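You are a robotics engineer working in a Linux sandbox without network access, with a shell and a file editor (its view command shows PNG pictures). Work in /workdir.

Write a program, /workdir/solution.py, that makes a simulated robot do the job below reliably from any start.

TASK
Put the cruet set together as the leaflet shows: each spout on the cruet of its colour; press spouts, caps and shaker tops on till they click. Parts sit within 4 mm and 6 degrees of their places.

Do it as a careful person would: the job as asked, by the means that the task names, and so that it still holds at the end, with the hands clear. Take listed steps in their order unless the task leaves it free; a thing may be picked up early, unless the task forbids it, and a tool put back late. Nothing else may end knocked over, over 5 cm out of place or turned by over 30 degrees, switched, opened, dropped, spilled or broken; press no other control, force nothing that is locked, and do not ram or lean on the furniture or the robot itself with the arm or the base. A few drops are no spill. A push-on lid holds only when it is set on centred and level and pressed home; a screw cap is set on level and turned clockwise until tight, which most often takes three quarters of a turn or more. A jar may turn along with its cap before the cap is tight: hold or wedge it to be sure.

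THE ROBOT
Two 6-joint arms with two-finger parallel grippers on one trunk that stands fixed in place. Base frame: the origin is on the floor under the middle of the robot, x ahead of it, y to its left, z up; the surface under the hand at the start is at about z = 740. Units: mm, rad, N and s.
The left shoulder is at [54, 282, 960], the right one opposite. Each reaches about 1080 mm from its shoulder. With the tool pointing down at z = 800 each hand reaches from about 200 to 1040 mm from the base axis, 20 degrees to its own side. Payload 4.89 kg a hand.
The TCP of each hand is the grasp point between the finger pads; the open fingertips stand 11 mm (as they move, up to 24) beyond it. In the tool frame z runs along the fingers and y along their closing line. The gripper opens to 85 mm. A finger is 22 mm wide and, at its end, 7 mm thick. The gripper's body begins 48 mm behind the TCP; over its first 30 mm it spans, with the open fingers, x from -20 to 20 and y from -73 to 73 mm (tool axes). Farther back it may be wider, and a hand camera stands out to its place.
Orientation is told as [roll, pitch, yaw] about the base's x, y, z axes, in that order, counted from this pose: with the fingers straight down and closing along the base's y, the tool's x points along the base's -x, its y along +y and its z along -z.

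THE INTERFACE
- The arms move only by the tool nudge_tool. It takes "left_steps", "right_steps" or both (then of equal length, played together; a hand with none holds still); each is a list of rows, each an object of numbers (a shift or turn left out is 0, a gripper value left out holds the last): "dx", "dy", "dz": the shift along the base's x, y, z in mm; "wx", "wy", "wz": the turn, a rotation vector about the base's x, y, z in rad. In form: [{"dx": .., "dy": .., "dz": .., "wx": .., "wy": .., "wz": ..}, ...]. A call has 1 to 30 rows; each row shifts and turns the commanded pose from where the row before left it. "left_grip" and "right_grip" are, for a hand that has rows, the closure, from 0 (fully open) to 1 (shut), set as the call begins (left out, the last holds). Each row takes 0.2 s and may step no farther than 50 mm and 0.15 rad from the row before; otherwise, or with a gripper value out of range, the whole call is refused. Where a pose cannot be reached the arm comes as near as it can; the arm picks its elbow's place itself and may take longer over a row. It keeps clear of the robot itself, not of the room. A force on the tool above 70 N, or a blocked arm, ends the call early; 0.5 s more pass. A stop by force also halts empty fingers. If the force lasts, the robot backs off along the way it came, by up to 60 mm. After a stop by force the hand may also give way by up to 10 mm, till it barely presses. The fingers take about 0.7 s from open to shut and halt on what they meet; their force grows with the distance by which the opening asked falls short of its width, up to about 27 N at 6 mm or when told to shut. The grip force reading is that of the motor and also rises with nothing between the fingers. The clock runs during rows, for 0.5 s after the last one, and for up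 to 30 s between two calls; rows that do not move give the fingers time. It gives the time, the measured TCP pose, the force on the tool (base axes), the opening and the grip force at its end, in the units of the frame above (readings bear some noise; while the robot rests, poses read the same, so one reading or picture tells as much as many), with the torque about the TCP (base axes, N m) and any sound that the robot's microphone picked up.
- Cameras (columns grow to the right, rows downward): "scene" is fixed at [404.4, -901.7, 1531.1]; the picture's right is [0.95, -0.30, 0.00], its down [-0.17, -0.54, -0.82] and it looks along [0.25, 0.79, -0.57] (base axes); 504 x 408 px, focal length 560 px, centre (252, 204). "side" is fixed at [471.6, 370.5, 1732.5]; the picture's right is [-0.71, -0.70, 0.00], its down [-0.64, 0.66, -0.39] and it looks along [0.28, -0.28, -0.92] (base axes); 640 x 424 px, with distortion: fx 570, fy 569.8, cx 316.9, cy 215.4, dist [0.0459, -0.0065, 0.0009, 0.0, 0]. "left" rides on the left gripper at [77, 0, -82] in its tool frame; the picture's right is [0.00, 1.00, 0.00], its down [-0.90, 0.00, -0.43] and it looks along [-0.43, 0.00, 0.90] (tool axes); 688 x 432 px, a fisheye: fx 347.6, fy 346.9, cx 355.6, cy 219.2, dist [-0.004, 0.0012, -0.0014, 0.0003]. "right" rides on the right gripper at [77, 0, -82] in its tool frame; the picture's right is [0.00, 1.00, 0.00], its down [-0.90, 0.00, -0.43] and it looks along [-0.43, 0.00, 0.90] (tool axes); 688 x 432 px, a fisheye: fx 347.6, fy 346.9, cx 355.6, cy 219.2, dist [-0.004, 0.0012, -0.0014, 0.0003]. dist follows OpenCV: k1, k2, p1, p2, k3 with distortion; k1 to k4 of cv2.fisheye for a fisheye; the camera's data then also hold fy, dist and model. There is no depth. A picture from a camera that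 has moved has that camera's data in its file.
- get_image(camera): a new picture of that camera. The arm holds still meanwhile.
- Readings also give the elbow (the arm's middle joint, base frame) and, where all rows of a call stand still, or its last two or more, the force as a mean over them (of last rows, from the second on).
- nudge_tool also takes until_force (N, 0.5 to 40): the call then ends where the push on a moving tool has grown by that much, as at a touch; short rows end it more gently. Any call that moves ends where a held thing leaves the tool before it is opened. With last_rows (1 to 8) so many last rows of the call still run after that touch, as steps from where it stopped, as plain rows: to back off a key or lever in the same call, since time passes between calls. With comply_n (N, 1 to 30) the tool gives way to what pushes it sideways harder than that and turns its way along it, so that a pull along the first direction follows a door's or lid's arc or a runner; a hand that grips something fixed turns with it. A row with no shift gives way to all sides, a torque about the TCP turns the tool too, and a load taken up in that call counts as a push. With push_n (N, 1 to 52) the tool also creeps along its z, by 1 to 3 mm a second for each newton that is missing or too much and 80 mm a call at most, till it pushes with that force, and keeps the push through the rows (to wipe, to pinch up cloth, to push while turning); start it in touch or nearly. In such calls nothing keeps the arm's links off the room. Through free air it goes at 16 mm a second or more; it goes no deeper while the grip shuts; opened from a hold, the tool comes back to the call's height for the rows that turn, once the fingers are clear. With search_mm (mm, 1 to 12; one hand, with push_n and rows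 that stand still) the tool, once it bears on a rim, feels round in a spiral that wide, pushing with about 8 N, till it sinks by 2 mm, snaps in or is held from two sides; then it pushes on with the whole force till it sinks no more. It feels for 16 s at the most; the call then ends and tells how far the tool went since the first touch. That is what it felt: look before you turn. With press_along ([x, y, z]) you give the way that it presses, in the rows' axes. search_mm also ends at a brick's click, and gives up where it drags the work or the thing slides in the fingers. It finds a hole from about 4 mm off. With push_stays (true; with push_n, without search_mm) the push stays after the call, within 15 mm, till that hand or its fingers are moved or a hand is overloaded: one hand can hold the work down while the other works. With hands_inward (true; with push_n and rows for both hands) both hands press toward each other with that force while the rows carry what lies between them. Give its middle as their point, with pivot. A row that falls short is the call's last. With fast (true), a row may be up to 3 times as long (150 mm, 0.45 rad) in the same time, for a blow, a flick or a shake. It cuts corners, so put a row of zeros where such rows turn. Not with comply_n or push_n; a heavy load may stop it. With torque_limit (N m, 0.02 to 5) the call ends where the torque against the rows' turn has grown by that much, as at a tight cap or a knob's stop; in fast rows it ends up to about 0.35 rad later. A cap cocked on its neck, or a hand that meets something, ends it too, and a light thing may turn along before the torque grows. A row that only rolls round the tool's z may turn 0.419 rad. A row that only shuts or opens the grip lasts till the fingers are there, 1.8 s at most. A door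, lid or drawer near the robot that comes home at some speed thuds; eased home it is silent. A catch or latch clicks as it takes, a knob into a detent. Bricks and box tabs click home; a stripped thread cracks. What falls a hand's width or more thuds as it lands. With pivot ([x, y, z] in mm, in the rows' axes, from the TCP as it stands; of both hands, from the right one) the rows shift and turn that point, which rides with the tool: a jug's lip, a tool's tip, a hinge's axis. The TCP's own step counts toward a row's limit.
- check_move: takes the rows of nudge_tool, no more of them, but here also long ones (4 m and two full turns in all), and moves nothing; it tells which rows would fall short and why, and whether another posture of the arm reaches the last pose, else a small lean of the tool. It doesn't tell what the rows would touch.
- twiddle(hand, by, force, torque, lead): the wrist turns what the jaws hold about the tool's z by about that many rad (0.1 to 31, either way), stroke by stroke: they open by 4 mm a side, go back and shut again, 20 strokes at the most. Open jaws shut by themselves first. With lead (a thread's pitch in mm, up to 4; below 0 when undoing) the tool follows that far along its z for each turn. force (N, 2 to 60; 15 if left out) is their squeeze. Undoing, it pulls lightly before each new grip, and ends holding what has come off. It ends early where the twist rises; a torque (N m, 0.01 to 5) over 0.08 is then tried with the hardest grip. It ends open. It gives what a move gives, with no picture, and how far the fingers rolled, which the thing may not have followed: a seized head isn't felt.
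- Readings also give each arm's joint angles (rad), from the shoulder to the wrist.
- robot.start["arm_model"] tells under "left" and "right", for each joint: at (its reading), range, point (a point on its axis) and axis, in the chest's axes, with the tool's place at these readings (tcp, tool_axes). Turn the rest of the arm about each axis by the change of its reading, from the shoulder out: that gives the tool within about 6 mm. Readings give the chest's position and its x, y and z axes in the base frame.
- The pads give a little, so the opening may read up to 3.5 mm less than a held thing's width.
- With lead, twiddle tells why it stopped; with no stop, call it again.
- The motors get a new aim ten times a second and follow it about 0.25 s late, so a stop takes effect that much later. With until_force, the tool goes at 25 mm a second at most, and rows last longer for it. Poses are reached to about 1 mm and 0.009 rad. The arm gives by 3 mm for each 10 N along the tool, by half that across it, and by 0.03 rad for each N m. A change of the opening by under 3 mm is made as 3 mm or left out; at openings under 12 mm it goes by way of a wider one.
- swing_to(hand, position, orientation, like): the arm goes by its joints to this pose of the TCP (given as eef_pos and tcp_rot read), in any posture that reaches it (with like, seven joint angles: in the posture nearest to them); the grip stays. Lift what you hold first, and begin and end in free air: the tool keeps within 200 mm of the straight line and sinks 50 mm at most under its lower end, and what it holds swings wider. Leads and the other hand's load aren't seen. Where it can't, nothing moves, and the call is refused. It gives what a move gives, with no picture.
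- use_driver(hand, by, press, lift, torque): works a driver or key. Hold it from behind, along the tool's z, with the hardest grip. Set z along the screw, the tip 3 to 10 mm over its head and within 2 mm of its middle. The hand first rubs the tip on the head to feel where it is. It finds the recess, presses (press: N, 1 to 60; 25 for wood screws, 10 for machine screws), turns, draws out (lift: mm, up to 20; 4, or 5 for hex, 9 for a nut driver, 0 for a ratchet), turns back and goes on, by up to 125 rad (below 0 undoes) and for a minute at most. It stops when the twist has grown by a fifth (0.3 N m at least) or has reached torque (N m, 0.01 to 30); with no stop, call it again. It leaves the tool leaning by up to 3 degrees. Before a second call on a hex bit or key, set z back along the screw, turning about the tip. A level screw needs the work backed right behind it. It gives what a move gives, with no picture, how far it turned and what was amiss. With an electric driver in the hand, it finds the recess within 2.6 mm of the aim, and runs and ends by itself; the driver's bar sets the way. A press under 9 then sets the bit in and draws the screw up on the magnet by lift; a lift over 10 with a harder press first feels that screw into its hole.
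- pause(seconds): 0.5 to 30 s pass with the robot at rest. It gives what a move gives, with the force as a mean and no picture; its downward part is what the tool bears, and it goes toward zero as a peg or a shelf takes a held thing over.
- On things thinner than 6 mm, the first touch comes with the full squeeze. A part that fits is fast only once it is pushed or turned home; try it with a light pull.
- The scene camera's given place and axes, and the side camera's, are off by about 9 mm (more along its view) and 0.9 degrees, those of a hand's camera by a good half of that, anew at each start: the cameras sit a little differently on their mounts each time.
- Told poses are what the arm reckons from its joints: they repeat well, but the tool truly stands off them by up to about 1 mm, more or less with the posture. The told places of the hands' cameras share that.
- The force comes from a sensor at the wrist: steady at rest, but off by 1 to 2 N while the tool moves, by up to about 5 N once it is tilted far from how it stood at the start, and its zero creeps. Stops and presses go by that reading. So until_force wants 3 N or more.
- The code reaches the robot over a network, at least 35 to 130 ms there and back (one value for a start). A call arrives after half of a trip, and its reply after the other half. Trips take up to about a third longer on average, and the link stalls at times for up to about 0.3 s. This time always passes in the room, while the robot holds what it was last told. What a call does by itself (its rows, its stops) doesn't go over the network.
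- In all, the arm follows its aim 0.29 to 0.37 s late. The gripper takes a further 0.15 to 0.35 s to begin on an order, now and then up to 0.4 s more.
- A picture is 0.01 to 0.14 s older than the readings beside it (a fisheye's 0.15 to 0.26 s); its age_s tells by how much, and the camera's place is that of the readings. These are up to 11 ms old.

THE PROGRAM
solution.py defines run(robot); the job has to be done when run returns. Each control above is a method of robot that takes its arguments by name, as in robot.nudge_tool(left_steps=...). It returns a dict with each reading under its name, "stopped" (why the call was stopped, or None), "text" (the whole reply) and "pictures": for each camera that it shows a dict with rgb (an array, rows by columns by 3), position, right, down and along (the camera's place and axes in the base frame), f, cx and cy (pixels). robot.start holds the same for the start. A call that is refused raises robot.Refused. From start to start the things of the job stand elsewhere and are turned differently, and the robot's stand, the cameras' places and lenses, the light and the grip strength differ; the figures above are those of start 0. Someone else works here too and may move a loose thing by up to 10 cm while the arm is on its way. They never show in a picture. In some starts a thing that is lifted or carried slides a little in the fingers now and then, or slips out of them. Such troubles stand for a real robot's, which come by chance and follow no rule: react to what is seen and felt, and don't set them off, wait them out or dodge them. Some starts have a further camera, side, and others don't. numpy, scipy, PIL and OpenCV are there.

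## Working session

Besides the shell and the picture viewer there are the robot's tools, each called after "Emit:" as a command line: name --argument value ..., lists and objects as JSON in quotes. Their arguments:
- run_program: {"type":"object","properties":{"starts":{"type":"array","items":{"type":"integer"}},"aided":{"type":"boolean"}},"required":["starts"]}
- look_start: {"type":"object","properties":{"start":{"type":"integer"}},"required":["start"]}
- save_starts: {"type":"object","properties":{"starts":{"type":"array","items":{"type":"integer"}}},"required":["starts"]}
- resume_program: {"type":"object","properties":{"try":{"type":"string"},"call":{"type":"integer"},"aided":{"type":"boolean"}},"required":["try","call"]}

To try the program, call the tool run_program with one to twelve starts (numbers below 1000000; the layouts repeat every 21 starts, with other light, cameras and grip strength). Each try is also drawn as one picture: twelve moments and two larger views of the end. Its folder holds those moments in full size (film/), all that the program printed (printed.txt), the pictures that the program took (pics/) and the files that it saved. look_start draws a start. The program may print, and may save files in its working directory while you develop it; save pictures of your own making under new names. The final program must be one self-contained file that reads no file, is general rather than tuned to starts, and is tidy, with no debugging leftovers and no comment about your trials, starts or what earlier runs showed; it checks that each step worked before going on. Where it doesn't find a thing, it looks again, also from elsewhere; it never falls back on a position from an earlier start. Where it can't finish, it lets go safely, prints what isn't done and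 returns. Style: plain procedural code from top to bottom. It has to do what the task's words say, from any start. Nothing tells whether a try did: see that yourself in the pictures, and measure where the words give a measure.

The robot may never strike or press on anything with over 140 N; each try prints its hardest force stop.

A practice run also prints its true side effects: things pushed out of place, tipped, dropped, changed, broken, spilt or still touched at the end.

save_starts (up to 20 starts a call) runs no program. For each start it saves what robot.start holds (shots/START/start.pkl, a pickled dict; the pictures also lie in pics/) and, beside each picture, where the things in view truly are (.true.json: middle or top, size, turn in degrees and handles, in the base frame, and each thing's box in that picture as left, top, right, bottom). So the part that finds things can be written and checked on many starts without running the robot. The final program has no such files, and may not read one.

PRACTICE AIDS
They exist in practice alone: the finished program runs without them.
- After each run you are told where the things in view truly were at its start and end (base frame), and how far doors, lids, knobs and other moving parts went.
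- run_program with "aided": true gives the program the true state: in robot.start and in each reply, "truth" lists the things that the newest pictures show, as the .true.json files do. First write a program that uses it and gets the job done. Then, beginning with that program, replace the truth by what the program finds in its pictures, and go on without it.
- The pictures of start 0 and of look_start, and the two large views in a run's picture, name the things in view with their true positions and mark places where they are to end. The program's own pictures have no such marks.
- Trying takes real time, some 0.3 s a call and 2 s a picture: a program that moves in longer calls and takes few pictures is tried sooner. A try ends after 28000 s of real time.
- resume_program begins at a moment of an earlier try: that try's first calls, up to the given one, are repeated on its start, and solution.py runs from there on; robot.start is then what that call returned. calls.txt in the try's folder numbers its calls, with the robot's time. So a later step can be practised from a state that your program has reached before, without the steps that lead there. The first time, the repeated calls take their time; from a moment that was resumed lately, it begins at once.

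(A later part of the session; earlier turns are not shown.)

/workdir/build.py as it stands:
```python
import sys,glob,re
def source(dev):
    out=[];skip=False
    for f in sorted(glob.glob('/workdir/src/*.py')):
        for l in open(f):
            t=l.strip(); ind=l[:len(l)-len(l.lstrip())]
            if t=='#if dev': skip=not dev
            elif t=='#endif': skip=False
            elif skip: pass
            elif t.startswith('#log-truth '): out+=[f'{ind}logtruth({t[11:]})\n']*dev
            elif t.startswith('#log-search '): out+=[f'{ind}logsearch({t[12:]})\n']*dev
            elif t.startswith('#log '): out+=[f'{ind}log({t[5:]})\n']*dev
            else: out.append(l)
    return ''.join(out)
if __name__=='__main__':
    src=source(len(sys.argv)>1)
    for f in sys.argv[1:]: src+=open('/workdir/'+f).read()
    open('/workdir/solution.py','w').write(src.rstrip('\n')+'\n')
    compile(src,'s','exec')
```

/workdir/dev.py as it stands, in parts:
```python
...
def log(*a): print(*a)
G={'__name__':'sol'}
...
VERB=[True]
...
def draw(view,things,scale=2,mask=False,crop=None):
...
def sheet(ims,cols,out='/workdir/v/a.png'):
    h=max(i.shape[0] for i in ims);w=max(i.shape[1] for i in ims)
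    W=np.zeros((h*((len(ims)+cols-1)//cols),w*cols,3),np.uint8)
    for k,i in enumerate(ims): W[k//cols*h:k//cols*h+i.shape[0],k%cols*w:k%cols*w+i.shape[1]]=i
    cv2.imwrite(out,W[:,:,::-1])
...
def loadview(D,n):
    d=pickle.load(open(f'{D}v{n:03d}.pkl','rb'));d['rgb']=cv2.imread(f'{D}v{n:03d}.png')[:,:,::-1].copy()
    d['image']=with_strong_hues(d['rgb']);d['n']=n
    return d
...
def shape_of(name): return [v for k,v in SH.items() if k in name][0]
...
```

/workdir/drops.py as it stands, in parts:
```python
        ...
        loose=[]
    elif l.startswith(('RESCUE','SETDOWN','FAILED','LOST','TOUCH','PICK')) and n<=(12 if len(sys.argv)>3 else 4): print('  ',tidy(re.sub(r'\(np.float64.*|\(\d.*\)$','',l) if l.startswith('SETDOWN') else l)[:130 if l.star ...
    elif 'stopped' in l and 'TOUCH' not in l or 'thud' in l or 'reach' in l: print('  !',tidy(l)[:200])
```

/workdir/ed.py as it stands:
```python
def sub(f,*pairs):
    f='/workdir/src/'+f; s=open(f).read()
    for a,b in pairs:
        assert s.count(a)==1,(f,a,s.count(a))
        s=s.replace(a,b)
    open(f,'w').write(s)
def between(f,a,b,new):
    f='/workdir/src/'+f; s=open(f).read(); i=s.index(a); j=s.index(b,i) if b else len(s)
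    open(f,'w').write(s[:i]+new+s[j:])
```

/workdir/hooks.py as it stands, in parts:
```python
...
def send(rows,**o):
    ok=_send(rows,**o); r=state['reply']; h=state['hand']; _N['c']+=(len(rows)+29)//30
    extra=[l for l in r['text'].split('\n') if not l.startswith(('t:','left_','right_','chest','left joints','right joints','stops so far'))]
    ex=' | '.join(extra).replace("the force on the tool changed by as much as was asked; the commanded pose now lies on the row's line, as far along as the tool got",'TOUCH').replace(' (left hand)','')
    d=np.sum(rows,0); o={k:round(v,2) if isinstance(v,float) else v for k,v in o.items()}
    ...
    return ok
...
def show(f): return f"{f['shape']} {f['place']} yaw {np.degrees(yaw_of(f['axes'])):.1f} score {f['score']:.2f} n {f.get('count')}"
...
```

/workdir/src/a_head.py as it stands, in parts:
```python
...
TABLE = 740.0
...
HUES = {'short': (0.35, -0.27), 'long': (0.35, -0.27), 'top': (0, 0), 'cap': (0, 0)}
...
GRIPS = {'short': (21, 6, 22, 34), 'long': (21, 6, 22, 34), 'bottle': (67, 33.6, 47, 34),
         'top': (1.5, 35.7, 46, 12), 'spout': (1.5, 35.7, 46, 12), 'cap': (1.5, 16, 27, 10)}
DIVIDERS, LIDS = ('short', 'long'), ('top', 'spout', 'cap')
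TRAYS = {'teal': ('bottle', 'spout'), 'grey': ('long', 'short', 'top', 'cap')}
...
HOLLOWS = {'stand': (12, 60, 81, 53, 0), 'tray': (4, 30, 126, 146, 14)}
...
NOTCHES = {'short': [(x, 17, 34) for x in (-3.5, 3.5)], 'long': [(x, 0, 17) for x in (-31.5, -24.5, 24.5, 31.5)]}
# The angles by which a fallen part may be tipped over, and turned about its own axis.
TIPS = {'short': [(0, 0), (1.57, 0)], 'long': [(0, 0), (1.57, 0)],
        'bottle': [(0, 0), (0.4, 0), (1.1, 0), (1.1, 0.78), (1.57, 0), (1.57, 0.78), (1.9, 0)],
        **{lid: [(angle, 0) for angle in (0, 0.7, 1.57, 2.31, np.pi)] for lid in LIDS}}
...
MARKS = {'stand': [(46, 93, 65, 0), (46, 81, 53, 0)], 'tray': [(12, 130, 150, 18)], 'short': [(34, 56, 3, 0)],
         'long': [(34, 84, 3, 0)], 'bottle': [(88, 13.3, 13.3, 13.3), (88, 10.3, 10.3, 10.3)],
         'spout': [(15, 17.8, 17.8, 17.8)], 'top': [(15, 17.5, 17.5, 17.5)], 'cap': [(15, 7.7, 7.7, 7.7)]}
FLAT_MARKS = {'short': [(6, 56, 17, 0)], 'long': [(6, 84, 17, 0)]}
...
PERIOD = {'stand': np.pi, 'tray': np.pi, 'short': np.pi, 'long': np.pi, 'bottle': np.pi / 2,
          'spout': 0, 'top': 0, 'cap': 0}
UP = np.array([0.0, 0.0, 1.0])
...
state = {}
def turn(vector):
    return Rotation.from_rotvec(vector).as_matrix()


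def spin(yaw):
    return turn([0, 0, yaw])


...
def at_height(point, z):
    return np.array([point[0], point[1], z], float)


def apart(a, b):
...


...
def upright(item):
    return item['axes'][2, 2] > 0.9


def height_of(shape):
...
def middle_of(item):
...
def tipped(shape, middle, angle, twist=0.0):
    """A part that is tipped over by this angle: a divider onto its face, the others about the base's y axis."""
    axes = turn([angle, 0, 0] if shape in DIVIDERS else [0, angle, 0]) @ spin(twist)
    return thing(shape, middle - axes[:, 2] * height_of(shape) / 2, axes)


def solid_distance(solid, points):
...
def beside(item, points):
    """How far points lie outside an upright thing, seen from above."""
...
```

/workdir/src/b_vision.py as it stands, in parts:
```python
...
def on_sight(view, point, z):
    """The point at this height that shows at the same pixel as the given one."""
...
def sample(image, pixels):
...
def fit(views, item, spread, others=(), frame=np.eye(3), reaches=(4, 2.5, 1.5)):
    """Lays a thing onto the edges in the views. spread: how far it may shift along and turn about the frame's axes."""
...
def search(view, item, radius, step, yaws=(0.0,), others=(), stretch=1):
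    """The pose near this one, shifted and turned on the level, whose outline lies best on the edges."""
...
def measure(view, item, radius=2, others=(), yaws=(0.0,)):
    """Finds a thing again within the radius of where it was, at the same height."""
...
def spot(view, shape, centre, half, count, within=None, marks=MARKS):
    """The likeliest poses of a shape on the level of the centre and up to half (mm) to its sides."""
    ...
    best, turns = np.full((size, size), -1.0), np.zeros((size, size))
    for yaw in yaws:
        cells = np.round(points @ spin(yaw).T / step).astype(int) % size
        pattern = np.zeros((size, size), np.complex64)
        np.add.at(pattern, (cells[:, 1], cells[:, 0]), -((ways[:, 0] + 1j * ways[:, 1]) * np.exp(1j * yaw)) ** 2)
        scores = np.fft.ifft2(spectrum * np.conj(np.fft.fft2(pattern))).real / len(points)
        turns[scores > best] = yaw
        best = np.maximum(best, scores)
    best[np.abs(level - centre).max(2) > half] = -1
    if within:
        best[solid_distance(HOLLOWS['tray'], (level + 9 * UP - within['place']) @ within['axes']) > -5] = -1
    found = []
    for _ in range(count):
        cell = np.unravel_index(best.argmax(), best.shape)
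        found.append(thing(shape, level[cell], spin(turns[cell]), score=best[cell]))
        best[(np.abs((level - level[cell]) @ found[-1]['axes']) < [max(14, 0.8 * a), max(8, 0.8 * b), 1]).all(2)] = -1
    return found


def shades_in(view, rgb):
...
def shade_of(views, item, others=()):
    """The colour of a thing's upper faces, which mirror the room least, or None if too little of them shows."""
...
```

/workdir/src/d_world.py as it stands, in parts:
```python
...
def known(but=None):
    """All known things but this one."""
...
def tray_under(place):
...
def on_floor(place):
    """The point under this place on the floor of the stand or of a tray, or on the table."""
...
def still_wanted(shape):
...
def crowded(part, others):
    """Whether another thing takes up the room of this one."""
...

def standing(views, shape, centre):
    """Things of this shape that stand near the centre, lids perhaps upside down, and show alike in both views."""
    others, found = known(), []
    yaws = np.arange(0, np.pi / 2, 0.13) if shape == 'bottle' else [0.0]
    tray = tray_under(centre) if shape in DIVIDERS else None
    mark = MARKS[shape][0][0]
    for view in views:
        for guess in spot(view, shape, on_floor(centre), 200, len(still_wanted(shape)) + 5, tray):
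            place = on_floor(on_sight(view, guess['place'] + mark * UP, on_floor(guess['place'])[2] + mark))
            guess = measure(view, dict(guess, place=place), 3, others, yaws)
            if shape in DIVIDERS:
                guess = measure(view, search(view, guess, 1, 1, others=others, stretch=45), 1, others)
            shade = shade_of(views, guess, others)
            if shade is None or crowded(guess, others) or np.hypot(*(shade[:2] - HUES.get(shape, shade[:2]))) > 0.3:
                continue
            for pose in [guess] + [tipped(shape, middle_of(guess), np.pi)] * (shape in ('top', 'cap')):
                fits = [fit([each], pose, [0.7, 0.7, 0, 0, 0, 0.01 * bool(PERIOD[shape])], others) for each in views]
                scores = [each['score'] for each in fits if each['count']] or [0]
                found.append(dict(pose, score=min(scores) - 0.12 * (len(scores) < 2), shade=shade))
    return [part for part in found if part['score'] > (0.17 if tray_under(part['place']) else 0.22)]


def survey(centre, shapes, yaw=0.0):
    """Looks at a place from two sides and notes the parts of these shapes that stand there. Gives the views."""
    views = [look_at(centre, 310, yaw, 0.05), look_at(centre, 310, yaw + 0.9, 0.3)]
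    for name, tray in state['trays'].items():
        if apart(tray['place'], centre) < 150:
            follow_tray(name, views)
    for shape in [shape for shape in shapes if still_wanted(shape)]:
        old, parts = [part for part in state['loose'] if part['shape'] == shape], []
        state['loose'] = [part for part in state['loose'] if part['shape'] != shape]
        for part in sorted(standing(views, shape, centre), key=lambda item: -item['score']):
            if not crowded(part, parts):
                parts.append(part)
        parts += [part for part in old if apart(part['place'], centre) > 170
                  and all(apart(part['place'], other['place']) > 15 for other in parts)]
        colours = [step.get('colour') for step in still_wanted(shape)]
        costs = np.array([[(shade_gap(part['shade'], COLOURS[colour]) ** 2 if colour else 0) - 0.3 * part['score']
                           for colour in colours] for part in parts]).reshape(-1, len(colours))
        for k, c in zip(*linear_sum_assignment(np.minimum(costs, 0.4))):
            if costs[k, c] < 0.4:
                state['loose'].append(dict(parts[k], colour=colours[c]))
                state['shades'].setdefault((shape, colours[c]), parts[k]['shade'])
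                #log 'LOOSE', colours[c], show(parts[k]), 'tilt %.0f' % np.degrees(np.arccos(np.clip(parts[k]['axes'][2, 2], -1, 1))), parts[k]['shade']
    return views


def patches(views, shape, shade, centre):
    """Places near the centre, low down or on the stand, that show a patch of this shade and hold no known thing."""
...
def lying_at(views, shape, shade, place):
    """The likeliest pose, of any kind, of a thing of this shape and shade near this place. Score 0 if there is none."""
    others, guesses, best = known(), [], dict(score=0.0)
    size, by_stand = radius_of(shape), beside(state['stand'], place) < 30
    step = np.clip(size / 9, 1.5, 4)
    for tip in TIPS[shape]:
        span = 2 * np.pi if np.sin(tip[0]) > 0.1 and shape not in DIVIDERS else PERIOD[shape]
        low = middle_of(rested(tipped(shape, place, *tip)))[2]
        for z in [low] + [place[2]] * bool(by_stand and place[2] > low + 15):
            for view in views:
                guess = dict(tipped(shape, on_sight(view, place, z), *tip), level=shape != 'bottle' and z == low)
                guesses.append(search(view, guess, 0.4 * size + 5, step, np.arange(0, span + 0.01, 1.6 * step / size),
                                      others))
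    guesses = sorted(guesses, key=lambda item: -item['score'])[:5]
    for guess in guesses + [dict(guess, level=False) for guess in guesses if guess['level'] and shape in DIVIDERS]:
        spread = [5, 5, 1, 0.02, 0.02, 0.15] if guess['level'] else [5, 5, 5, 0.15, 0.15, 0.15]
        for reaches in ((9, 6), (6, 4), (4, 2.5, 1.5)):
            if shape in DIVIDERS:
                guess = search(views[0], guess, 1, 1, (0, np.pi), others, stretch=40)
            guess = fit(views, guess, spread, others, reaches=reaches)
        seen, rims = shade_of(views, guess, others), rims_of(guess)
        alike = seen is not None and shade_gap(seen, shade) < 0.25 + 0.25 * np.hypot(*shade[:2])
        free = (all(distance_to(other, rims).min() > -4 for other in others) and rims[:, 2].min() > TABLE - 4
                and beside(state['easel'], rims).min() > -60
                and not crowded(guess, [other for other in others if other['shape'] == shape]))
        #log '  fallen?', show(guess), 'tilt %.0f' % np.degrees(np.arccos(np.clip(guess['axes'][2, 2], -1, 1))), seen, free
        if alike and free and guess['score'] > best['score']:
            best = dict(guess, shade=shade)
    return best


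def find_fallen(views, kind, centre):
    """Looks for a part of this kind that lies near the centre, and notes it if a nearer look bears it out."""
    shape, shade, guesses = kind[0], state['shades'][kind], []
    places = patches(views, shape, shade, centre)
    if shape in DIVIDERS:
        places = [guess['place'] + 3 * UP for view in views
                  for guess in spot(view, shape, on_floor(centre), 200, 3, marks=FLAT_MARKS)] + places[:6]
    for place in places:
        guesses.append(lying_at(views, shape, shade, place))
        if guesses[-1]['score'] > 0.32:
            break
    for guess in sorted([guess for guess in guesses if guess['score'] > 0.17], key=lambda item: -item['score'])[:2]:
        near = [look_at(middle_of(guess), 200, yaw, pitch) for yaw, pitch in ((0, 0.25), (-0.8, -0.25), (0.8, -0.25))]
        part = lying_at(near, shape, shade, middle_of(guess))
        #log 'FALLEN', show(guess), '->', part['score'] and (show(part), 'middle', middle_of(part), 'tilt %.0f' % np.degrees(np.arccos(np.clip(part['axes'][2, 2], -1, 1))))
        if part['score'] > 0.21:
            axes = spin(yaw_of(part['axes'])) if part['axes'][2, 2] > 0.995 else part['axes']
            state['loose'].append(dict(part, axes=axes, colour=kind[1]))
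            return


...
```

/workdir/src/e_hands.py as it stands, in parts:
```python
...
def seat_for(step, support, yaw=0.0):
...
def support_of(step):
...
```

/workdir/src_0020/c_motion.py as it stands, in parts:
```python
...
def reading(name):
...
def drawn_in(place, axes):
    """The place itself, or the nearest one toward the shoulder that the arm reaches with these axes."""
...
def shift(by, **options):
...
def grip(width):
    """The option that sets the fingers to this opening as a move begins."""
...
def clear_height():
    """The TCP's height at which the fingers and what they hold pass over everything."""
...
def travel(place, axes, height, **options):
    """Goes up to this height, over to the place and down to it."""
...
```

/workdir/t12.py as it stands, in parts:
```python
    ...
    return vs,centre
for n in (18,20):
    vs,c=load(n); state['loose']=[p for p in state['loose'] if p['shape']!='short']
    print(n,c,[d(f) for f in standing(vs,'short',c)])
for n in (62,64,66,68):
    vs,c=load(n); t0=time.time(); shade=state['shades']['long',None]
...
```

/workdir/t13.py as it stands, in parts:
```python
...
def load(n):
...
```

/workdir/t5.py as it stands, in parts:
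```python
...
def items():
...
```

```bash
cd /workdir && python3 - <<'E'
from ed import *
sub('b_vision.py',
("""    best[np.abs(level - centre).max(2) > half] = -1
    if within:
        best[solid_distance(HOLLOWS['tray'], (level + 9 * UP - within['place']) @ within['axes']) > -5] = -1
""","""    best[np.abs(level - centre).max(2) > half] = -1
    if within:
        best[beside(within, level) > -9] = -1
    if shape in HUES:
        hues = shades_in(view, cv2.blur(sample(view['rgb'], pixels), (3, 3)))[..., :2]
        best[np.linalg.norm(hues - HUES[shape], axis=-1) > 0.3] = -1
"""))
between('d_world.py','def standing(','def survey(','''def upright_guesses(view, shape, centre):
    """Things of this shape that seem to stand near the centre, on a floor or on the stand's rim."""
    tray = tray_under(centre) if shape in DIVIDERS else None
    mark, stand, guesses = MARKS[shape][0][0], state['stand'], []
    for guess in spot(view, shape, on_floor(centre), 200, len(still_wanted(shape)) + 5, tray):
        place = on_sight(view, guess['place'] + mark * UP, on_floor(guess['place'])[2] + mark)
        guesses.append(dict(guess, place=on_floor(place)))
    if apart(stand['place'], centre) < 150:
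        guesses += spot(view, shape, stand['place'] + height_of('stand') * UP, 100, 3)
    return guesses


def standing(views, shape, centre):
    """Things of this shape that stand near the centre, lids perhaps upside down, and show alike in both views."""
    others, found = known(), []
    yaws = np.arange(0, np.pi / 2, 0.13) if shape == 'bottle' else [0.0]
    for view in views:
        for guess in upright_guesses(view, shape, centre):
            guess = measure(view, guess, 3, others, yaws)
            if shape in DIVIDERS:
                guess = measure(view, search(view, guess, 1, 1, others=others, stretch=45), 1, others)
            shade = shade_of(views, guess, others)
            if shade is None or crowded(guess, others) or np.hypot(*(shade[:2] - HUES.get(shape, shade[:2]))) > 0.3:
                continue
            for pose in [guess] + [tipped(shape, middle_of(guess), np.pi)] * (shape in ('top', 'cap')):
                fits = [fit([each], pose, [0.7, 0.7, 0, 0, 0, 0.01 * bool(PERIOD[shape])], others) for each in views]
                scores = [each['score'] for each in fits if each['count']] or [0]
                found.append(dict(pose, score=min(scores) - 0.12 * (len(scores) < 2), shade=shade))
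    return [part for part in found if part['score'] > (0.17 if tray_under(part['place']) else 0.22)]


''')
s=open('t12.py').read()
s=s[:s.index('for n in (62,64')]
open('t13.py','w').write(s)
E
python3 t13.py
cat > t14.py <<'E'
# offline re-run of the first two surveys of logged runs: compares the parts found with the truth
from dev import *
import sys,time
VERB[0]=False
for D in sorted(d for r in sys.argv[1:] for d in glob.glob(f'runs/{r}*/')):
    if not os.path.exists(D+'v014.pkl'): continue
    n=next(k for k in range(7,20) if loadview(D,k)['state']['trays'])
    V=[loadview(D,k) for k in range(n,n+4)]
    state.update(V[0]['state']); state.update(loose=[],shades={},seated=[])
    it=iter(V); G['look_at']=lambda *a,**k: next(it); t0=time.time()
    for name,shapes in TRAYS.items(): survey(state['trays'][name]['place'],shapes)
    T={(t['name'],tuple(t['centre'])):t for v in V for t in (v['truth'] or []) if 'stand' not in t['name']}
    bad=[]
    for t in T.values():
        nm=t['name'].replace('salt','white').replace('pepper','black'); sh=shape_of(nm)
        p=min([p for p in state['loose'] if p['shape']==sh],key=lambda p:apart(p['place'],t['centre']),default=None)
        if not p or apart(p['place'],t['centre'])>3 or not upright(p) or (p['colour'] and p['colour'] not in nm): bad.append(nm)
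    print(D[5:-1],len(state['loose']),len(T),bad,'min',{s:round(min([p['score'] for p in state['loose'] if p['shape']==s],default=0),2) for s in GRIPS},'%.0fs'%(time.time()-t0),flush=True)
E
python3 t14.py 013_start3 013_start4 > o0.txt 2>&1 & cd /workdir && python3 t14.py 018 019 013_start5 > o1.txt 2>&1; wait; cat o0.txt o1.txt
```

```text
18 [533.71 570.31 740.  ] ['0.36 [529. 572. 803.] t0']
20 [533.81 568.27 740.  ] ['0.32 [529. 572. 803.] t0']
013_start34 19 15 [] min {'short': 0.37, 'long': 0.43, 'bottle': 0.29, 'top': 0.23, 'spout': 0.28, 'cap': 0.41} 8s
013_start35 19 15 ['square black shaker', 'brown cruet spout'] min {'short': 0.28, 'long': 0.36, 'bottle': 0.26, 'top': 0.28, 'spout': 0.24, 'cap': 0.35} 7s
013_start36 19 15 [] min {'short': 0.42, 'long': 0.48, 'bottle': 0.32, 'top': 0.4, 'spout': 0.25, 'cap': 0.32} 7s
013_start37 17 15 ['brown soy cruet', 'yellow patis cruet'] min {'short': 0.32, 'long': 0.4, 'bottle': 0.19, 'top': 0.3, 'spout': 0.29, 'cap': 0.33} 7s
013_start38 19 15 [] min {'short': 0.42, 'long': 0.44, 'bottle': 0.28, 'top': 0.37, 'spout': 0.21, 'cap': 0.32} 7s
013_start39 19 15 [] min {'short': 0.4, 'long': 0.48, 'bottle': 0.29, 'top': 0.3, 'spout': 0.24, 'cap': 0.29} 7s
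013_start40 19 15 [] min {'short': 0.4, 'long': 0.39, 'bottle': 0.29, 'top': 0.34, 'spout': 0.28, 'cap': 0.39} 7s
013_start44 19 15 [] min {'short': 0.4, 'long': 0.44, 'bottle': 0.29, 'top': 0.36, 'spout': 0.27, 'cap': 0.37} 7s
013_start47 19 15 [] min {'short': 0.44, 'long': 0.47, 'bottle': 0.32, 'top': 0.38, 'spout': 0.25, 'cap': 0.34} 7s
013_start48 19 15 [] min {'short': 0.41, 'long': 0.44, 'bottle': 0.26, 'top': 0.31, 'spout': 0.18, 'cap': 0.34} 7s
013_start49 19 15 [] min {'short': 0.45, 'long': 0.49, 'bottle': 0.32, 'top': 0.36, 'spout': 0.27, 'cap': 0.34} 7s
013_start52 19 15 [] min {'short': 0.41, 'long': 0.43, 'bottle': 0.28, 'top': 0.2, 'spout': 0.26, 'cap': 0.39} 8s
018_start37 19 15 [] min {'short': 0.32, 'long': 0.38, 'bottle': 0.25, 'top': 0.34, 'spout': 0.28, 'cap': 0.35} 7s
018_start42 19 15 [] min {'short': 0.39, 'long': 0.42, 'bottle': 0.31, 'top': 0.36, 'spout': 0.29, 'cap': 0.37} 6s
018_start43 19 15 [] min {'short': 0.38, 'long': 0.43, 'bottle': 0.27, 'top': 0.21, 'spout': 0.32, 'cap': 0.41} 7s
018_start45 19 15 [] min {'short': 0.39, 'long': 0.42, 'bottle': 0.27, 'top': 0.18, 'spout': 0.29, 'cap': 0.43} 7s
018_start46 19 15 [] min {'short': 0.28, 'long': 0.33, 'bottle': 0.25, 'top': 0.3, 'spout': 0.3, 'cap': 0.33} 7s
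018_start47 19 15 [] min {'short': 0.45, 'long': 0.44, 'bottle': 0.31, 'top': 0.4, 'spout': 0.29, 'cap': 0.3} 7s
018_start48 19 15 [] min {'short': 0.41, 'long': 0.43, 'bottle': 0.28, 'top': 0.33, 'spout': 0.19, 'cap': 0.34} 7s
018_start50 19 15 [] min {'short': 0.43, 'long': 0.45, 'bottle': 0.31, 'top': 0.36, 'spout': 0.29, 'cap': 0.32} 8s
019_start53 19 15 [] min {'short': 0.37, 'long': 0.42, 'bottle': 0.28, 'top': 0.29, 'spout': 0.24, 'cap': 0.35} 7s
019_start55 19 15 [] min {'short': 0.4, 'long': 0.39, 'bottle': 0.31, 'top': 0.22, 'spout': 0.31, 'cap': 0.4} 7s
```

```bash
cd /workdir && python3 - <<'E'
from dev import *
D='runs/013_start35/'
for n in (1,7,8,9,10,11,12):
    v=loadview(D,n); print(n,[(t['name'][:9],t['centre'][:2]) for t in v['truth'] if 'pepper' in t['name'] or 'brown cruet sp' in t['name']])
E
cat > exp7.py <<'E'

# practice harness: opens the fingers on the way to the seat at the first try of some steps
_pick=pick_up; _DROPPED=set()
def pick_up(part,plan):
    ok=_pick(part,plan); step=state['cur']
    if ok and step['name'] not in _DROPPED and step['name'] in DROPS:
        _DROPPED.add(step['name'])
        h=clear_height(); f=DROPS[step['name']]; seat=seat_for(step,support_of(step))
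        goal=state['place']+f*(seat['place']-state['place'])
        travel(drawn_in(at_height(goal,h),state['axes']),state['axes'],h)
        held=state['held']; state['held']=None; p=reading('eef_pos')
        shift(at_height(seat['place']-p,0)*0.15,**grip(GRIPS[step['shape']][1]+6)); send([np.zeros(6)]*3)
        state['last seen']=at_height(reading('eef_pos'),TABLE); log('DROP',round(f,2),p)
        return False
    return ok
_do=do_step
def do_step(step):
    state['cur']=step
    if step['name'] not in ONLY: return True
    if step['on']!='stand' and step['on'] not in [p['name'] for p in state['seated']]: return True
    if not _do(step): log('FAILED',step['name'])
    return True
DROPS={'short divider 1':0.45,'short divider 2':0.9,'long divider':0.4}
ONLY=list(DROPS)
E
python3 build.py hooks.py exp7.py; sed -i "s/elif l.startswith(('RESCUE',/elif l.startswith(('FALLEN','RESCUE',/; s/\[:130 if l.startswith('RES') else 70\]/[:190 if l.startswith(('RES','FALL')) else 70]/" drops.py
```

```text
1 [('square pe', [447.0, 209.0]), ('brown cru', [309.0, 189.0])]
7 [('square pe', [447.0, 209.0]), ('brown cru', [309.0, 189.0])]
8 [('square pe', [447.0, 209.0]), ('brown cru', [309.0, 189.0])]
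9 [('square pe', [447.0, 209.0]), ('brown cru', [309.0, 189.0])]
10 [('square pe', [447.0, 209.0]), ('brown cru', [309.0, 189.0])]
11 [('square pe', [447.0, 209.0]), ('brown cru', [309.0, 189.0])]
12 [('square pe', [447.0, 209.0]), ('brown cru', [309.0, 189.0])]
```

Emit:
run_program --starts '[53,55]' --aided true

```text
start 53: the program ran to its end; ended at 1332 s after 570 calls; force stops 0; side effects: none; picture: runs/021_start53/film.png
truly, at the start (base frame, mm): marble cruet stand middle [778.0, 175.0, 763.0], turned -30.0 degrees; short divider middle [1034.0, 376.0, 761.0], turned -133.0 degrees; short divider middle [1074.0, 339.0, 761.0], turned -133.0 degrees; long divider middle [1115.0, 301.0, 761.0], turned -133.0 degrees; brown soy cruet middle [731.0, -47.0, 788.0], turned -128.0 degrees; blue vinegar cruet middle [663.0, -101.0, 788.0], turned 42.0 degrees; yellow patis cruet middle [633.0, -174.0, 788.0], turned -128.0 degrees; red ketchup cruet middle [668.0, 2.0, 788.0], turned -128.0 degrees; square salt shaker middle [594.0, -47.0, 788.0], turned 14.0 degrees; square pepper shaker middle [570.0, -124.0, 788.0], turned -128.0 degrees; brown cruet spout middle [518.0, -20.0, 760.0], turned -128.0 degrees; white spout cap middle [1005.0, 504.0, 752.0], turned -133.0 degrees; blue cruet spout middle [590.0, 72.0, 760.0], turned -128.0 degrees; white spout cap middle [971.0, 467.0, 752.0], turned -133.0 degrees; yellow cruet spout middle [497.0, -101.0, 760.0], turned -2.0 degrees; white spout cap middle [937.0, 431.0, 752.0], turned -133.0 degrees
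truly, at the end (base frame, mm): marble cruet stand middle [778.0, 175.0, 763.0], turned -30.0 degrees; short divider middle [803.0, 161.0, 769.0], turned -120.0 degrees; short divider middle [780.0, 189.0, 775.0], turned -130.0 degrees; long divider middle [627.0, 143.0, 757.0], turned -30.0 degrees; brown soy cruet middle [731.0, -47.0, 788.0], turned -128.0 degrees; blue vinegar cruet middle [663.0, -101.0, 788.0], turned 42.0 degrees; yellow patis cruet middle [633.0, -174.0, 788.0], turned -128.0 degrees; red ketchup cruet middle [668.0, 2.0, 788.0], turned -128.0 degrees; square salt shaker middle [594.0, -47.0, 788.0], turned 14.0 degrees; square pepper shaker middle [570.0, -124.0, 788.0], turned -128.0 degrees; brown cruet spout middle [518.0, -20.0, 760.0], turned -128.0 degrees; white spout cap middle [1003.0, 506.0, 752.0], turned -132.0 degrees; blue cruet spout middle [590.0, 72.0, 760.0], turned -128.0 degrees; white spout cap middle [969.0, 469.0, 752.0], turned -132.0 degrees; yellow cruet spout middle [497.0, -101.0, 760.0], turned -2.0 degrees; white spout cap middle [936.0, 432.0, 752.0], turned -132.0 degrees
Not done: short divider 2, long divider, black bottle, white bottle, black shaker top, white shaker top, brown bottle, blue bottle, yellow bottle, red bottle, brown spout, blue spout, yellow spout, red spout, brown spout cap, blue spout cap, yellow spout cap, red spout cap.

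start 55: the program ran to its end; ended at 779 s after 344 calls; force stops 0; side effects: none; picture: runs/021_start55/film.png
truly, at the start (base frame, mm): marble cruet stand middle [548.0, 509.0, 763.0], turned 175.0 degrees; short divider middle [511.0, 822.0, 761.0], turned -97.0 degrees; short divider middle [566.0, 815.0, 761.0], turned -97.0 degrees; long divider middle [620.0, 808.0, 761.0], turned -97.0 degrees; brown soy cruet middle [573.0, 312.0, 788.0], turned -92.0 degrees; blue vinegar cruet middle [571.0, 232.0, 788.0], turned -92.0 degrees; yellow patis cruet middle [568.0, 152.0, 788.0], turned -92.0 degrees; red ketchup cruet middle [493.0, 314.0, 788.0], turned -92.0 degrees; square salt shaker middle [491.0, 234.0, 788.0], turned -92.0 degrees; square pepper shaker middle [498.0, 151.0, 788.0], turned -161.0 degrees; brown cruet spout middle [385.0, 209.0, 760.0], turned -92.0 degrees; white spout cap middle [414.0, 910.0, 752.0], turned -97.0 degrees; blue cruet spout middle [389.0, 325.0, 760.0], turned -92.0 degrees; white spout cap middle [407.0, 860.0, 752.0], turned -97.0 degrees; yellow cruet spout middle [365.0, 145.0, 760.0], turned 33.0 degrees; white spout cap middle [401.0, 811.0, 752.0], turned -97.0 degrees
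truly, at the end (base frame, mm): marble cruet stand middle [548.0, 509.0, 763.0], turned 175.0 degrees; short divider middle [575.0, 507.0, 769.0], turned -95.0 degrees; short divider middle [520.0, 512.0, 769.0], turned 85.0 degrees; long divider middle [547.0, 509.0, 769.0], turned -5.0 degrees; brown soy cruet middle [573.0, 312.0, 788.0], turned -92.0 degrees; blue vinegar cruet middle [571.0, 232.0, 788.0], turned -92.0 degrees; yellow patis cruet middle [568.0, 152.0, 788.0], turned -92.0 degrees; red ketchup cruet middle [493.0, 314.0, 788.0], turned -92.0 degrees; square salt shaker middle [491.0, 234.0, 788.0], turned -92.0 degrees; square pepper shaker middle [498.0, 151.0, 788.0], turned -161.0 degrees; brown cruet spout middle [385.0, 209.0, 760.0], turned -92.0 degrees; white spout cap middle [414.0, 910.0, 752.0], turned -97.0 degrees; blue cruet spout middle [389.0, 325.0, 760.0], turned -92.0 degrees; white spout cap middle [408.0, 860.0, 752.0], turned -97.0 degrees; yellow cruet spout middle [365.0, 145.0, 760.0], turned 33.0 degrees; white spout cap middle [401.0, 811.0, 752.0], turned -97.0 degrees
Not done: black bottle, white bottle, black shaker top, white shaker top, brown bottle, blue bottle, yellow bottle, red bottle, brown spout, blue spout, yellow spout, red spout, brown spout cap, blue spout cap, yellow spout cap, red spout cap.
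```

```bash
cd /workdir; python3 drops.py 021 55 'short divider 1' 'short divider 2' 'long divider' | cut -c1-260; echo; python3 drops.py 021 53 'short divider 1' 'short divider 2' | cut -c1-260 | head -50
```

```text
== short divider 1 DROP 0.45 [540 680 891]
  v14#36 2 upright truth  [(short divide,[550,642,764],7]
   PICK short [551 639 739] yaw 77.7 score 0.35 n 156 [1.96 -1.42 0.]
   TOUCH short divider 1 20.4 [0.28 -0.21 20.44]
   TOUCH short divider 1 -2.1 [0.09 0.42 -2.15]
== short divider 2 DROP 0.9 [523 542 892]
   FALLEN short [506 450 793] yaw -2.5 score 0.18 n 474 -> (short [552 448 737] yaw -5.2 score 0.04 n 146,middle,[552,446,754],tilt 7
   FALLEN short [506 450 793] yaw -2.8 score 0.17 n 474 -> (short [543 449 736] yaw -5.2 score 0.11 n 143,middle,[543,447,753],tilt 7
  v29#85 0 upright truth  [(short divide,[575,507,769],0,(short divide,[520,525,788],21]
  v31#89 0 upright truth  [(short divide,[575,507,769],0,(short divide,[520,525,788],21]
   FALLEN short [624 835 742] yaw 82.2 score 0.23 n 63 -> (short [616 780 743] yaw -97.6 score 0.23 n 389,middle,[616,780,760],tilt 0
  v36#99 0 upright truth  [(short divide,[520,525,788],21]
   PICK short [617 779 743] yaw -97.9 score 0.44 n 94 [0.53 -0.83 0.]
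   TOUCH short divider 2 48.3 [1.64 0.2 48.32]
   TOUCH short divider 2 33.3 [0.43 0.53 33.28]
   TOUCH short divider 2 34.7 [-0.19 0.15 34.65]
   TOUCH short divider 2 39.8 [0.28 -0.03 39.78]
   TOUCH short divider 2 17.6 [0.34 0.41 17.58]
   TOUCH short divider 2 21.0 [-0.33 0.57 21.04]
   SETDOWN 17.0 [584 643 790] [0. 0. 0.] 
   FALLEN short [584 644 739] yaw -0.2 score 0.42 n 209 -> (short [580 643 739] yaw 179 score 0.17 n 442,middle,[580,643 ,756],tilt 0
  v54#173 0 upright truth  [(short divide,[534,521,774],90]
   FALLEN short [584 645 739] yaw -0.1 score 0.36 n 207 -> (short [584 643 739] yaw 179 score 0.30 n 393,middle,[584,643 ,756],tilt 0
  v59#183 0 upright truth  [(short divide,[534,521,774],90]
   PICK short [583 643 739] yaw 179 score 0.24 n 92 [-0.94 -0.28 0.]
   TOUCH short divider 2 38.3 [0.27 0.49 38.25]
   TOUCH short divider 2 38.0 [-0.03 0.73 38.03]
   TOUCH short divider 2 38.2 [0.29 0.69 38.23]
   TOUCH short divider 2 38.0 [-0.59 0.03 37.97]
   TOUCH short divider 2 37.6 [0.12 -0.33 37.58]
   TOUCH short divider 2 38.6 [-0.18 -0.36 38.64]
   SETDOWN 0.4 [587 613 785] [0. 0. 0.] 
   FALLEN short [512 522 772] yaw 73.7 score 0.40 n 492 -> 0.0
   FALLEN short [528 611 745] yaw -4.5 score 0.18 n 262 -> (short [527 577 745] yaw 174 score 0.15 n 332,middle,[529,594,745],tilt 90
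  v80#263 0 upright truth  [(short divide,[529,518,773],93]
   FALLEN short [511 522 772] yaw 73.7 score 0.41 n 489 -> (short [512 522 774] yaw 73.6 score 0.43 n 719,middle,[529,517,773],tilt 94
  v85#273 0 upright truth  [(short divide,[529,518,773],93]
   RESCUE ([529,517,786],[-0.06,0.02,-1.84],{pitch: 0.0,width: 34,wide: 44,cost: 0.63}
   SETDOWN 2.0 [559 645 785] [0. 0. 0.] 
  v87#297 ['[558 645 739] score 0.30 tilt 0'] truth  [(short divide,[559,646,757],0]
   PICK short [559 645 739] yaw -0.1 score 0.40 n 145 [0.33 0.2 0.]
   TOUCH short divider 2 -0.0 [-0.08 0.43 -0.03]
== long divider DROP 0.4 [554 571 892]
  v94#325 ['[552 565 785] score 0.33 tilt 0'] truth  [(long divider,[553,565,803],0]
   PICK long [552 565 785] yaw -0.6 score 0.34 n 181 [0.15 0.38 0.]
   TOUCH long divider -0.1 [-0.08 -0.11 -0.08]

== short divider 1 DROP 0.45 [882 322 892]
   FALLEN short [872 311 746] yaw 54.9 score 0.31 n 355 -> (short [873 311 748] yaw 55.1 score 0.37 n 560,middle,[871,309,764],tilt 9
  v17#48 ['[986 417 743] score 0.36 tilt 0'] truth  [(short divide,[872,309,765],9]
   PICK short [874 312 748] yaw 55.1 score 0.40 n 169 [0.49 0.58 0.]
   TOUCH short divider 1 -0.4 [-0.26 -0.42 -0.36]
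== short divider 2 DROP 0.9 [776 211 892]
   FALLEN short [770 200 775] yaw 45.4 score 0.36 n 489 -> (short [770 199 775] yaw 45.8 score 0.30 n 711,middle,[782,187,774],tilt 95
  v27#83 0 upright truth  [(short divide,[802,161,769],0,(short divide,[783,187,775],95]
   RESCUE ([780,183,787],[0.09,-0.33,0.8],{pitch: 0.0,width: 34,wide: 44,cost: 9.10}
   FALLEN short [770 200 774] yaw 46.4 score 0.33 n 431 -> (short [769 199 775] yaw 46.0 score 0.33 n 704,middle,[782,188,774],tilt 94
  v32#98 0 upright truth  [(short divide,[802,162,769],0,(short divide,[782,187,775],95]
   RESCUE ([780,184,786],[0.07,-0.33,0.8],{pitch: 0.0,width: 34,wide: 54,cost: 8.65}
   FALLEN short [770 200 775] yaw 46.2 score 0.35 n 493 -> 0.0
  v37#113 0 upright truth  [(short divide,[802,162,769],0,(short divide,[782,187,775],95]
   FALLEN short [771 200 771] yaw 46.3 score 0.34 n 482 -> (short [769 199 776] yaw 46.3 score 0.31 n 734,middle,[782,187,774],tilt 95
  v42#123 0 upright truth  [(short divide,[802,162,769],0,(short divide,[782,187,775],95]
   RESCUE ([780,183,787],[0.09,-0.33,0.81],{pitch: 0.0,width: 34,wide: 54,cost: 8.73}
   FALLEN short [770 200 773] yaw 46.1 score 0.34 n 489 -> (short [769 198 776] yaw 46.3 score 0.30 n 734,middle,[782,187,774],tilt 95
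  v47#138 0 upright truth  [(short divide,[803,162,769],0,(short divide,[782,187,775],95]
   RESCUE ([780,183,787],[0.09,-0.33,0.81],{pitch: 0.0,width: 34,wide: 54,cost: 8.89}
   FALLEN short [770 200 774] yaw 46.3 score 0.35 n 493 -> (short [770 199 775] yaw 46.3 score 0.32 n 731,middle,[782,187 ,774],tilt 95
  v52#153 0 upright truth  [(short divide,[803,162,769],0,(short divide,[782,187,775],95]
   RESCUE ([783,186,787],[-0.08,0.03,-2.31],{pitch: 0.0,width: 34,wide: 54,cost: 9.16}
   FALLEN short [770 200 773] yaw 46.3 score 0.33 n 489 -> (short [769 199 776] yaw 46.3 score 0.34 n 734,middle,[782 ,187,774],tilt 95
  v57#168 0 upright truth  [(short divide,[803,162,769],0,(short divide,[782,187,775],95]
   RESCUE ([780,183 ,787],[0.09,-0.34,0.81],{pitch: 0.0,width: 34,wide: 54,cost: 8.73}
   FALLEN short [770 200 772] yaw 46.1 score 0.33 n 477 -> (short [769 198 775] yaw 46.3 score 0.32 n 734,middle,[782 ,187 ,774],tilt 95
  v62#183 0 upright truth  [(short divide,[803,162,769],0,(short divide,[782,187,775],95]
   RESCUE ([782,186,787],[0.08,-0.03,0.83],{pitch: 0.0,width: 34,wide: 54,cost: 9.27}
   FALLEN short [770 200 772] yaw 46.2 score 0.32 n 433 -> (short [769 198 775] yaw 46.3 score 0.32 n 731,middle,[782,187 ,774],tilt 95
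  v67#198 0 upright truth  [(short divide,[803,162,769],0,(short divide,[782,187,775],95]
   RESCUE ([780,183,787],[0.09,-0.33,0.81],{pitch: 0.0,width: 34,wide: 54,cost: 9.00}
   FAILED short divider 2
```

View /workdir/runs/021_start53/film.png

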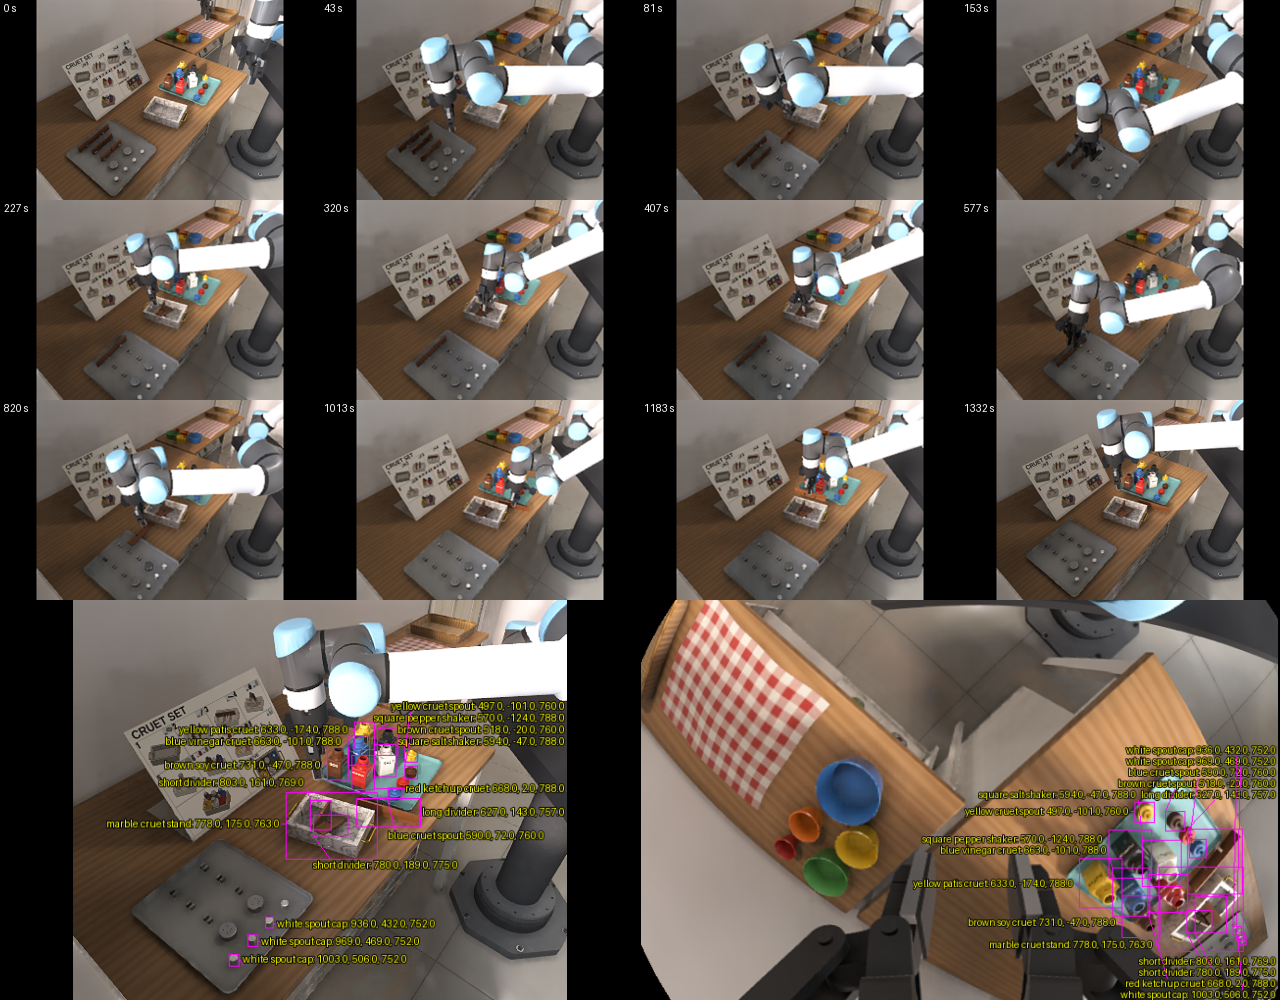

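```bash
cd /workdir && python3 - <<'E'
from ed import *
sub('a_head.py',
("""# The angles by which a fallen part may be tipped over, and turned about its own axis.
TIPS = {'short': [(0, 0), (1.57, 0)], 'long': [(0, 0), (1.57, 0)],
""","""# The angles by which a fallen part may be tipped over, and turned about its own axis or, a divider, sloped.
TIPS = {**{divider: [(0, 0), (1.57, 0), (0, 0.33), (1.57, 0.33)] for divider in DIVIDERS},
"""),
("""    axes = turn([angle, 0, 0] if shape in DIVIDERS else [0, angle, 0]) @ spin(twist)
""","""    axes = turn([0, twist, 0]) @ turn([angle, 0, 0]) if shape in DIVIDERS else turn([0, angle, 0]) @ spin(twist)
"""))
sub('d_world.py',
("""        span = 2 * np.pi if np.sin(tip[0]) > 0.1 and shape not in DIVIDERS else PERIOD[shape]
""","""        leaning = tip[1] if shape in DIVIDERS else np.sin(tip[0]) > 0.1
        span = 2 * np.pi if leaning else PERIOD[shape]
"""),
("""        for z in [low] + [place[2]] * bool(by_stand and place[2] > low + 15):
            for view in views:
                guess = dict(tipped(shape, on_sight(view, place, z), *tip), level=shape != 'bottle' and z == low)
""","""        for z in [low] + [place[2]] * bool(by_stand and place[2] > low + 15):
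            level = shape != 'bottle' and z == low and not tip[1]
            for view in views[:1 if shape in DIVIDERS else 2]:
                guess = dict(tipped(shape, on_sight(view, place, z), *tip), level=level)
"""),
("if other['shape'] == shape]))\n        #log '  fallen?'","if other['shape'] == shape or shape in DIVIDERS]))\n        #log '  fallen?'"),
("""        places = [guess['place'] + 3 * UP for view in views
                  for guess in spot(view, shape, on_floor(centre), 200, 3, marks=FLAT_MARKS)] + places[:6]
""","""        flat = [guess for view in views for guess in spot(view, shape, on_floor(centre), 200, 2, marks=FLAT_MARKS)]
        high = [guess for view in views for guess in upright_guesses(view, shape, centre) if guess['place'][2] > 770]
        places = [guess['place'] + 3 * UP for guess in flat + high] + places[:4]
"""))
s=open('t12.py').read().replace('019_start55','021_start55')
s=s[:s.index('for n in (18,20)')]+'''
for n in map(int,sys.argv[1:]):
    vs,c=load(n); t0=time.time(); shape='short'; shade=state['shades'][shape,None]; state['loose']=[p for p in state['loose'] if p['shape']!=shape]
    flat=[g for v in vs for g in spot(v,shape,on_floor(c),200,2,marks=FLAT_MARKS)]
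    high=[g for v in vs for g in upright_guesses(v,shape,c) if g['place'][2]>770]
    places=[g['place']+3*UP for g in flat+high]+patches(vs,shape,shade,c)[:4]
    T=[(t['centre'],t['tilt']) for t in vs[1]['truth'] if shape in t['name']][-1]
    print(n,T,[(k,p.round().tolist(),d(lying_at(vs,shape,shade,p))) for k,p in enumerate(places) if apart(p,T[0])<60],time.time()-t0)
'''
open('t13.py','w').write(s)
E
grep -n "VIEW\|DROP" runs/021_start55/log.txt | sed -n '20,34p' | tr '\n' ' '; python3 t13.py 23 31 > o0.txt 2>&1 &
cd /workdir; cat > t15.py <<'E'
from dev import *
D='runs/013_start35/'
n=next(k for k in range(7,20) if loadview(D,k)['state']['trays']); print(n)
V=[loadview(D,k) for k in range(n,n+4)]
state.update(V[0]['state']); state.update(loose=[],shades={},seated=[])
print([show(t) for t in state['trays'].values()])
it=iter(V); G['look_at']=lambda *a,**k: next(it)
survey(state['trays']['teal']['place'],TRAYS['teal'])
print([(t['name'],t['centre']) for t in V[0]['truth'] if t['centre'][1]<420])
sheet([draw(v,state['loose']+[state['trays']['teal']],1) for v in V[:2]],2)
E
python3 t15.py | cut -c1-900; wait; cat o0.txt
```

```text
102:  #55 VIEW 19 110:  #60 VIEW 20 115:  #62 VIEW 21 124:DROP 0.9 [523.5 542.4 892.2] 126:  #71 VIEW 22 128:  #73 VIEW 23 228:  #75 VIEW 24 230:  #77 VIEW 25 232:  #79 VIEW 26 243:  #81 VIEW 27 245:  #83 VIEW 28 247:  #85 VIEW 29 259:  #87 VIEW 30 261:  #89 VIEW 31 364:  #91 VIEW 32 8
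['tray [420.49 287.79 740.11] yaw 88.6 score 0.26 n 473', 'tray [455.53 876.54 740.11] yaw 83.9 score 0.29 n 605']
TRAY teal tray [426.01 289.8  740.11] yaw 88.4 score 0.34 n 497 [5.52 2.02 0.  ]
LOOSE white bottle [446.29 289.52 744.11] yaw 88.7 score 0.44 n 228 tilt 0 [-0.02 -0.04  0.54]
LOOSE red bottle [448.3  369.49 744.11] yaw 88.2 score 0.39 n 263 tilt 0 [ 0.92 -0.07 -0.25]
LOOSE yellow bottle [534.69 218.9  744.11] yaw 18.3 score 0.34 n 260 tilt 0 [ 0.17 -0.87  0.14]
LOOSE blue bottle [526.36 287.13 744.11] yaw 87.9 score 0.31 n 221 tilt 0 [-0.33  0.41 -0.13]
LOOSE brown bottle [528.24 367.75 744.11] yaw 88.0 score 0.27 n 259 tilt 0 [ 0.22 -0.14 -0.52]
LOOSE black bottle [444.03 209.58 744.11] yaw 89.6 score 0.26 n 267 tilt 0 [-0.03 -0.03 -0.62]
LOOSE red spout [344.25 274.82 744.11] yaw 0.0 score 0.34 n 162 tilt 0 [ 1.02 -0.08 -0.24]
LOOSE yellow spout [376.37 206.16 744.11] yaw 0.0 score 0.31 n 163 tilt 0 [ 0.17 -0.87  0.23]
LOOSE blue spout [343.32 378.72 744.11] yaw 0.0 score 0.29 n 164 tilt 0 [-0.49  0.47 -0.22]
LOOSE brown spout [307.32 191.51 744.11] yaw 0.0 score 0.24 n 163 tilt 0 [ 0.17 -0.09 -0.2 ]
[('brown soy cruet', [528.0, 369.0, 788.0]), ('blue vinegar cruet', [527.0, 289.0, 788.0]), ('yellow patis cruet', [536.0, 221.0, 788.0]), ('red ketchup cruet', [448.0, 369.0, 788.0]), ('square salt shaker', [447.0, 289.0, 788.0]), ('square pepper shaker', [447.0, 209.0, 788.0]), ('brown cruet spout', [309.0, 189.0, 760.0]), ('blue cruet spout', [343.0, 377.0, 760.0]), ('yellow cruet spout', [378.0, 205.0, 760.0])]
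23 ([520.0, 525.0, 788.0], 21) [(6, [558.0, 513.0, 789.0], '0'), (7, [520.0, 523.0, 789.0], '0.30 [520. 525. 786.] t21'), (8, [568.0, 511.0, 789.0], '0.14 [567. 508. 756.] t4')] 11.68257474899292
31 ([520.0, 525.0, 788.0], 21) [(5, [558.0, 513.0, 789.0], '0'), (7, [520.0, 523.0, 789.0], '0.31 [520. 525. 786.] t21'), (8, [568.0, 511.0, 789.0], '0'), (9, [460.0, 523.0, 789.0], '0')] 14.866180896759033
```

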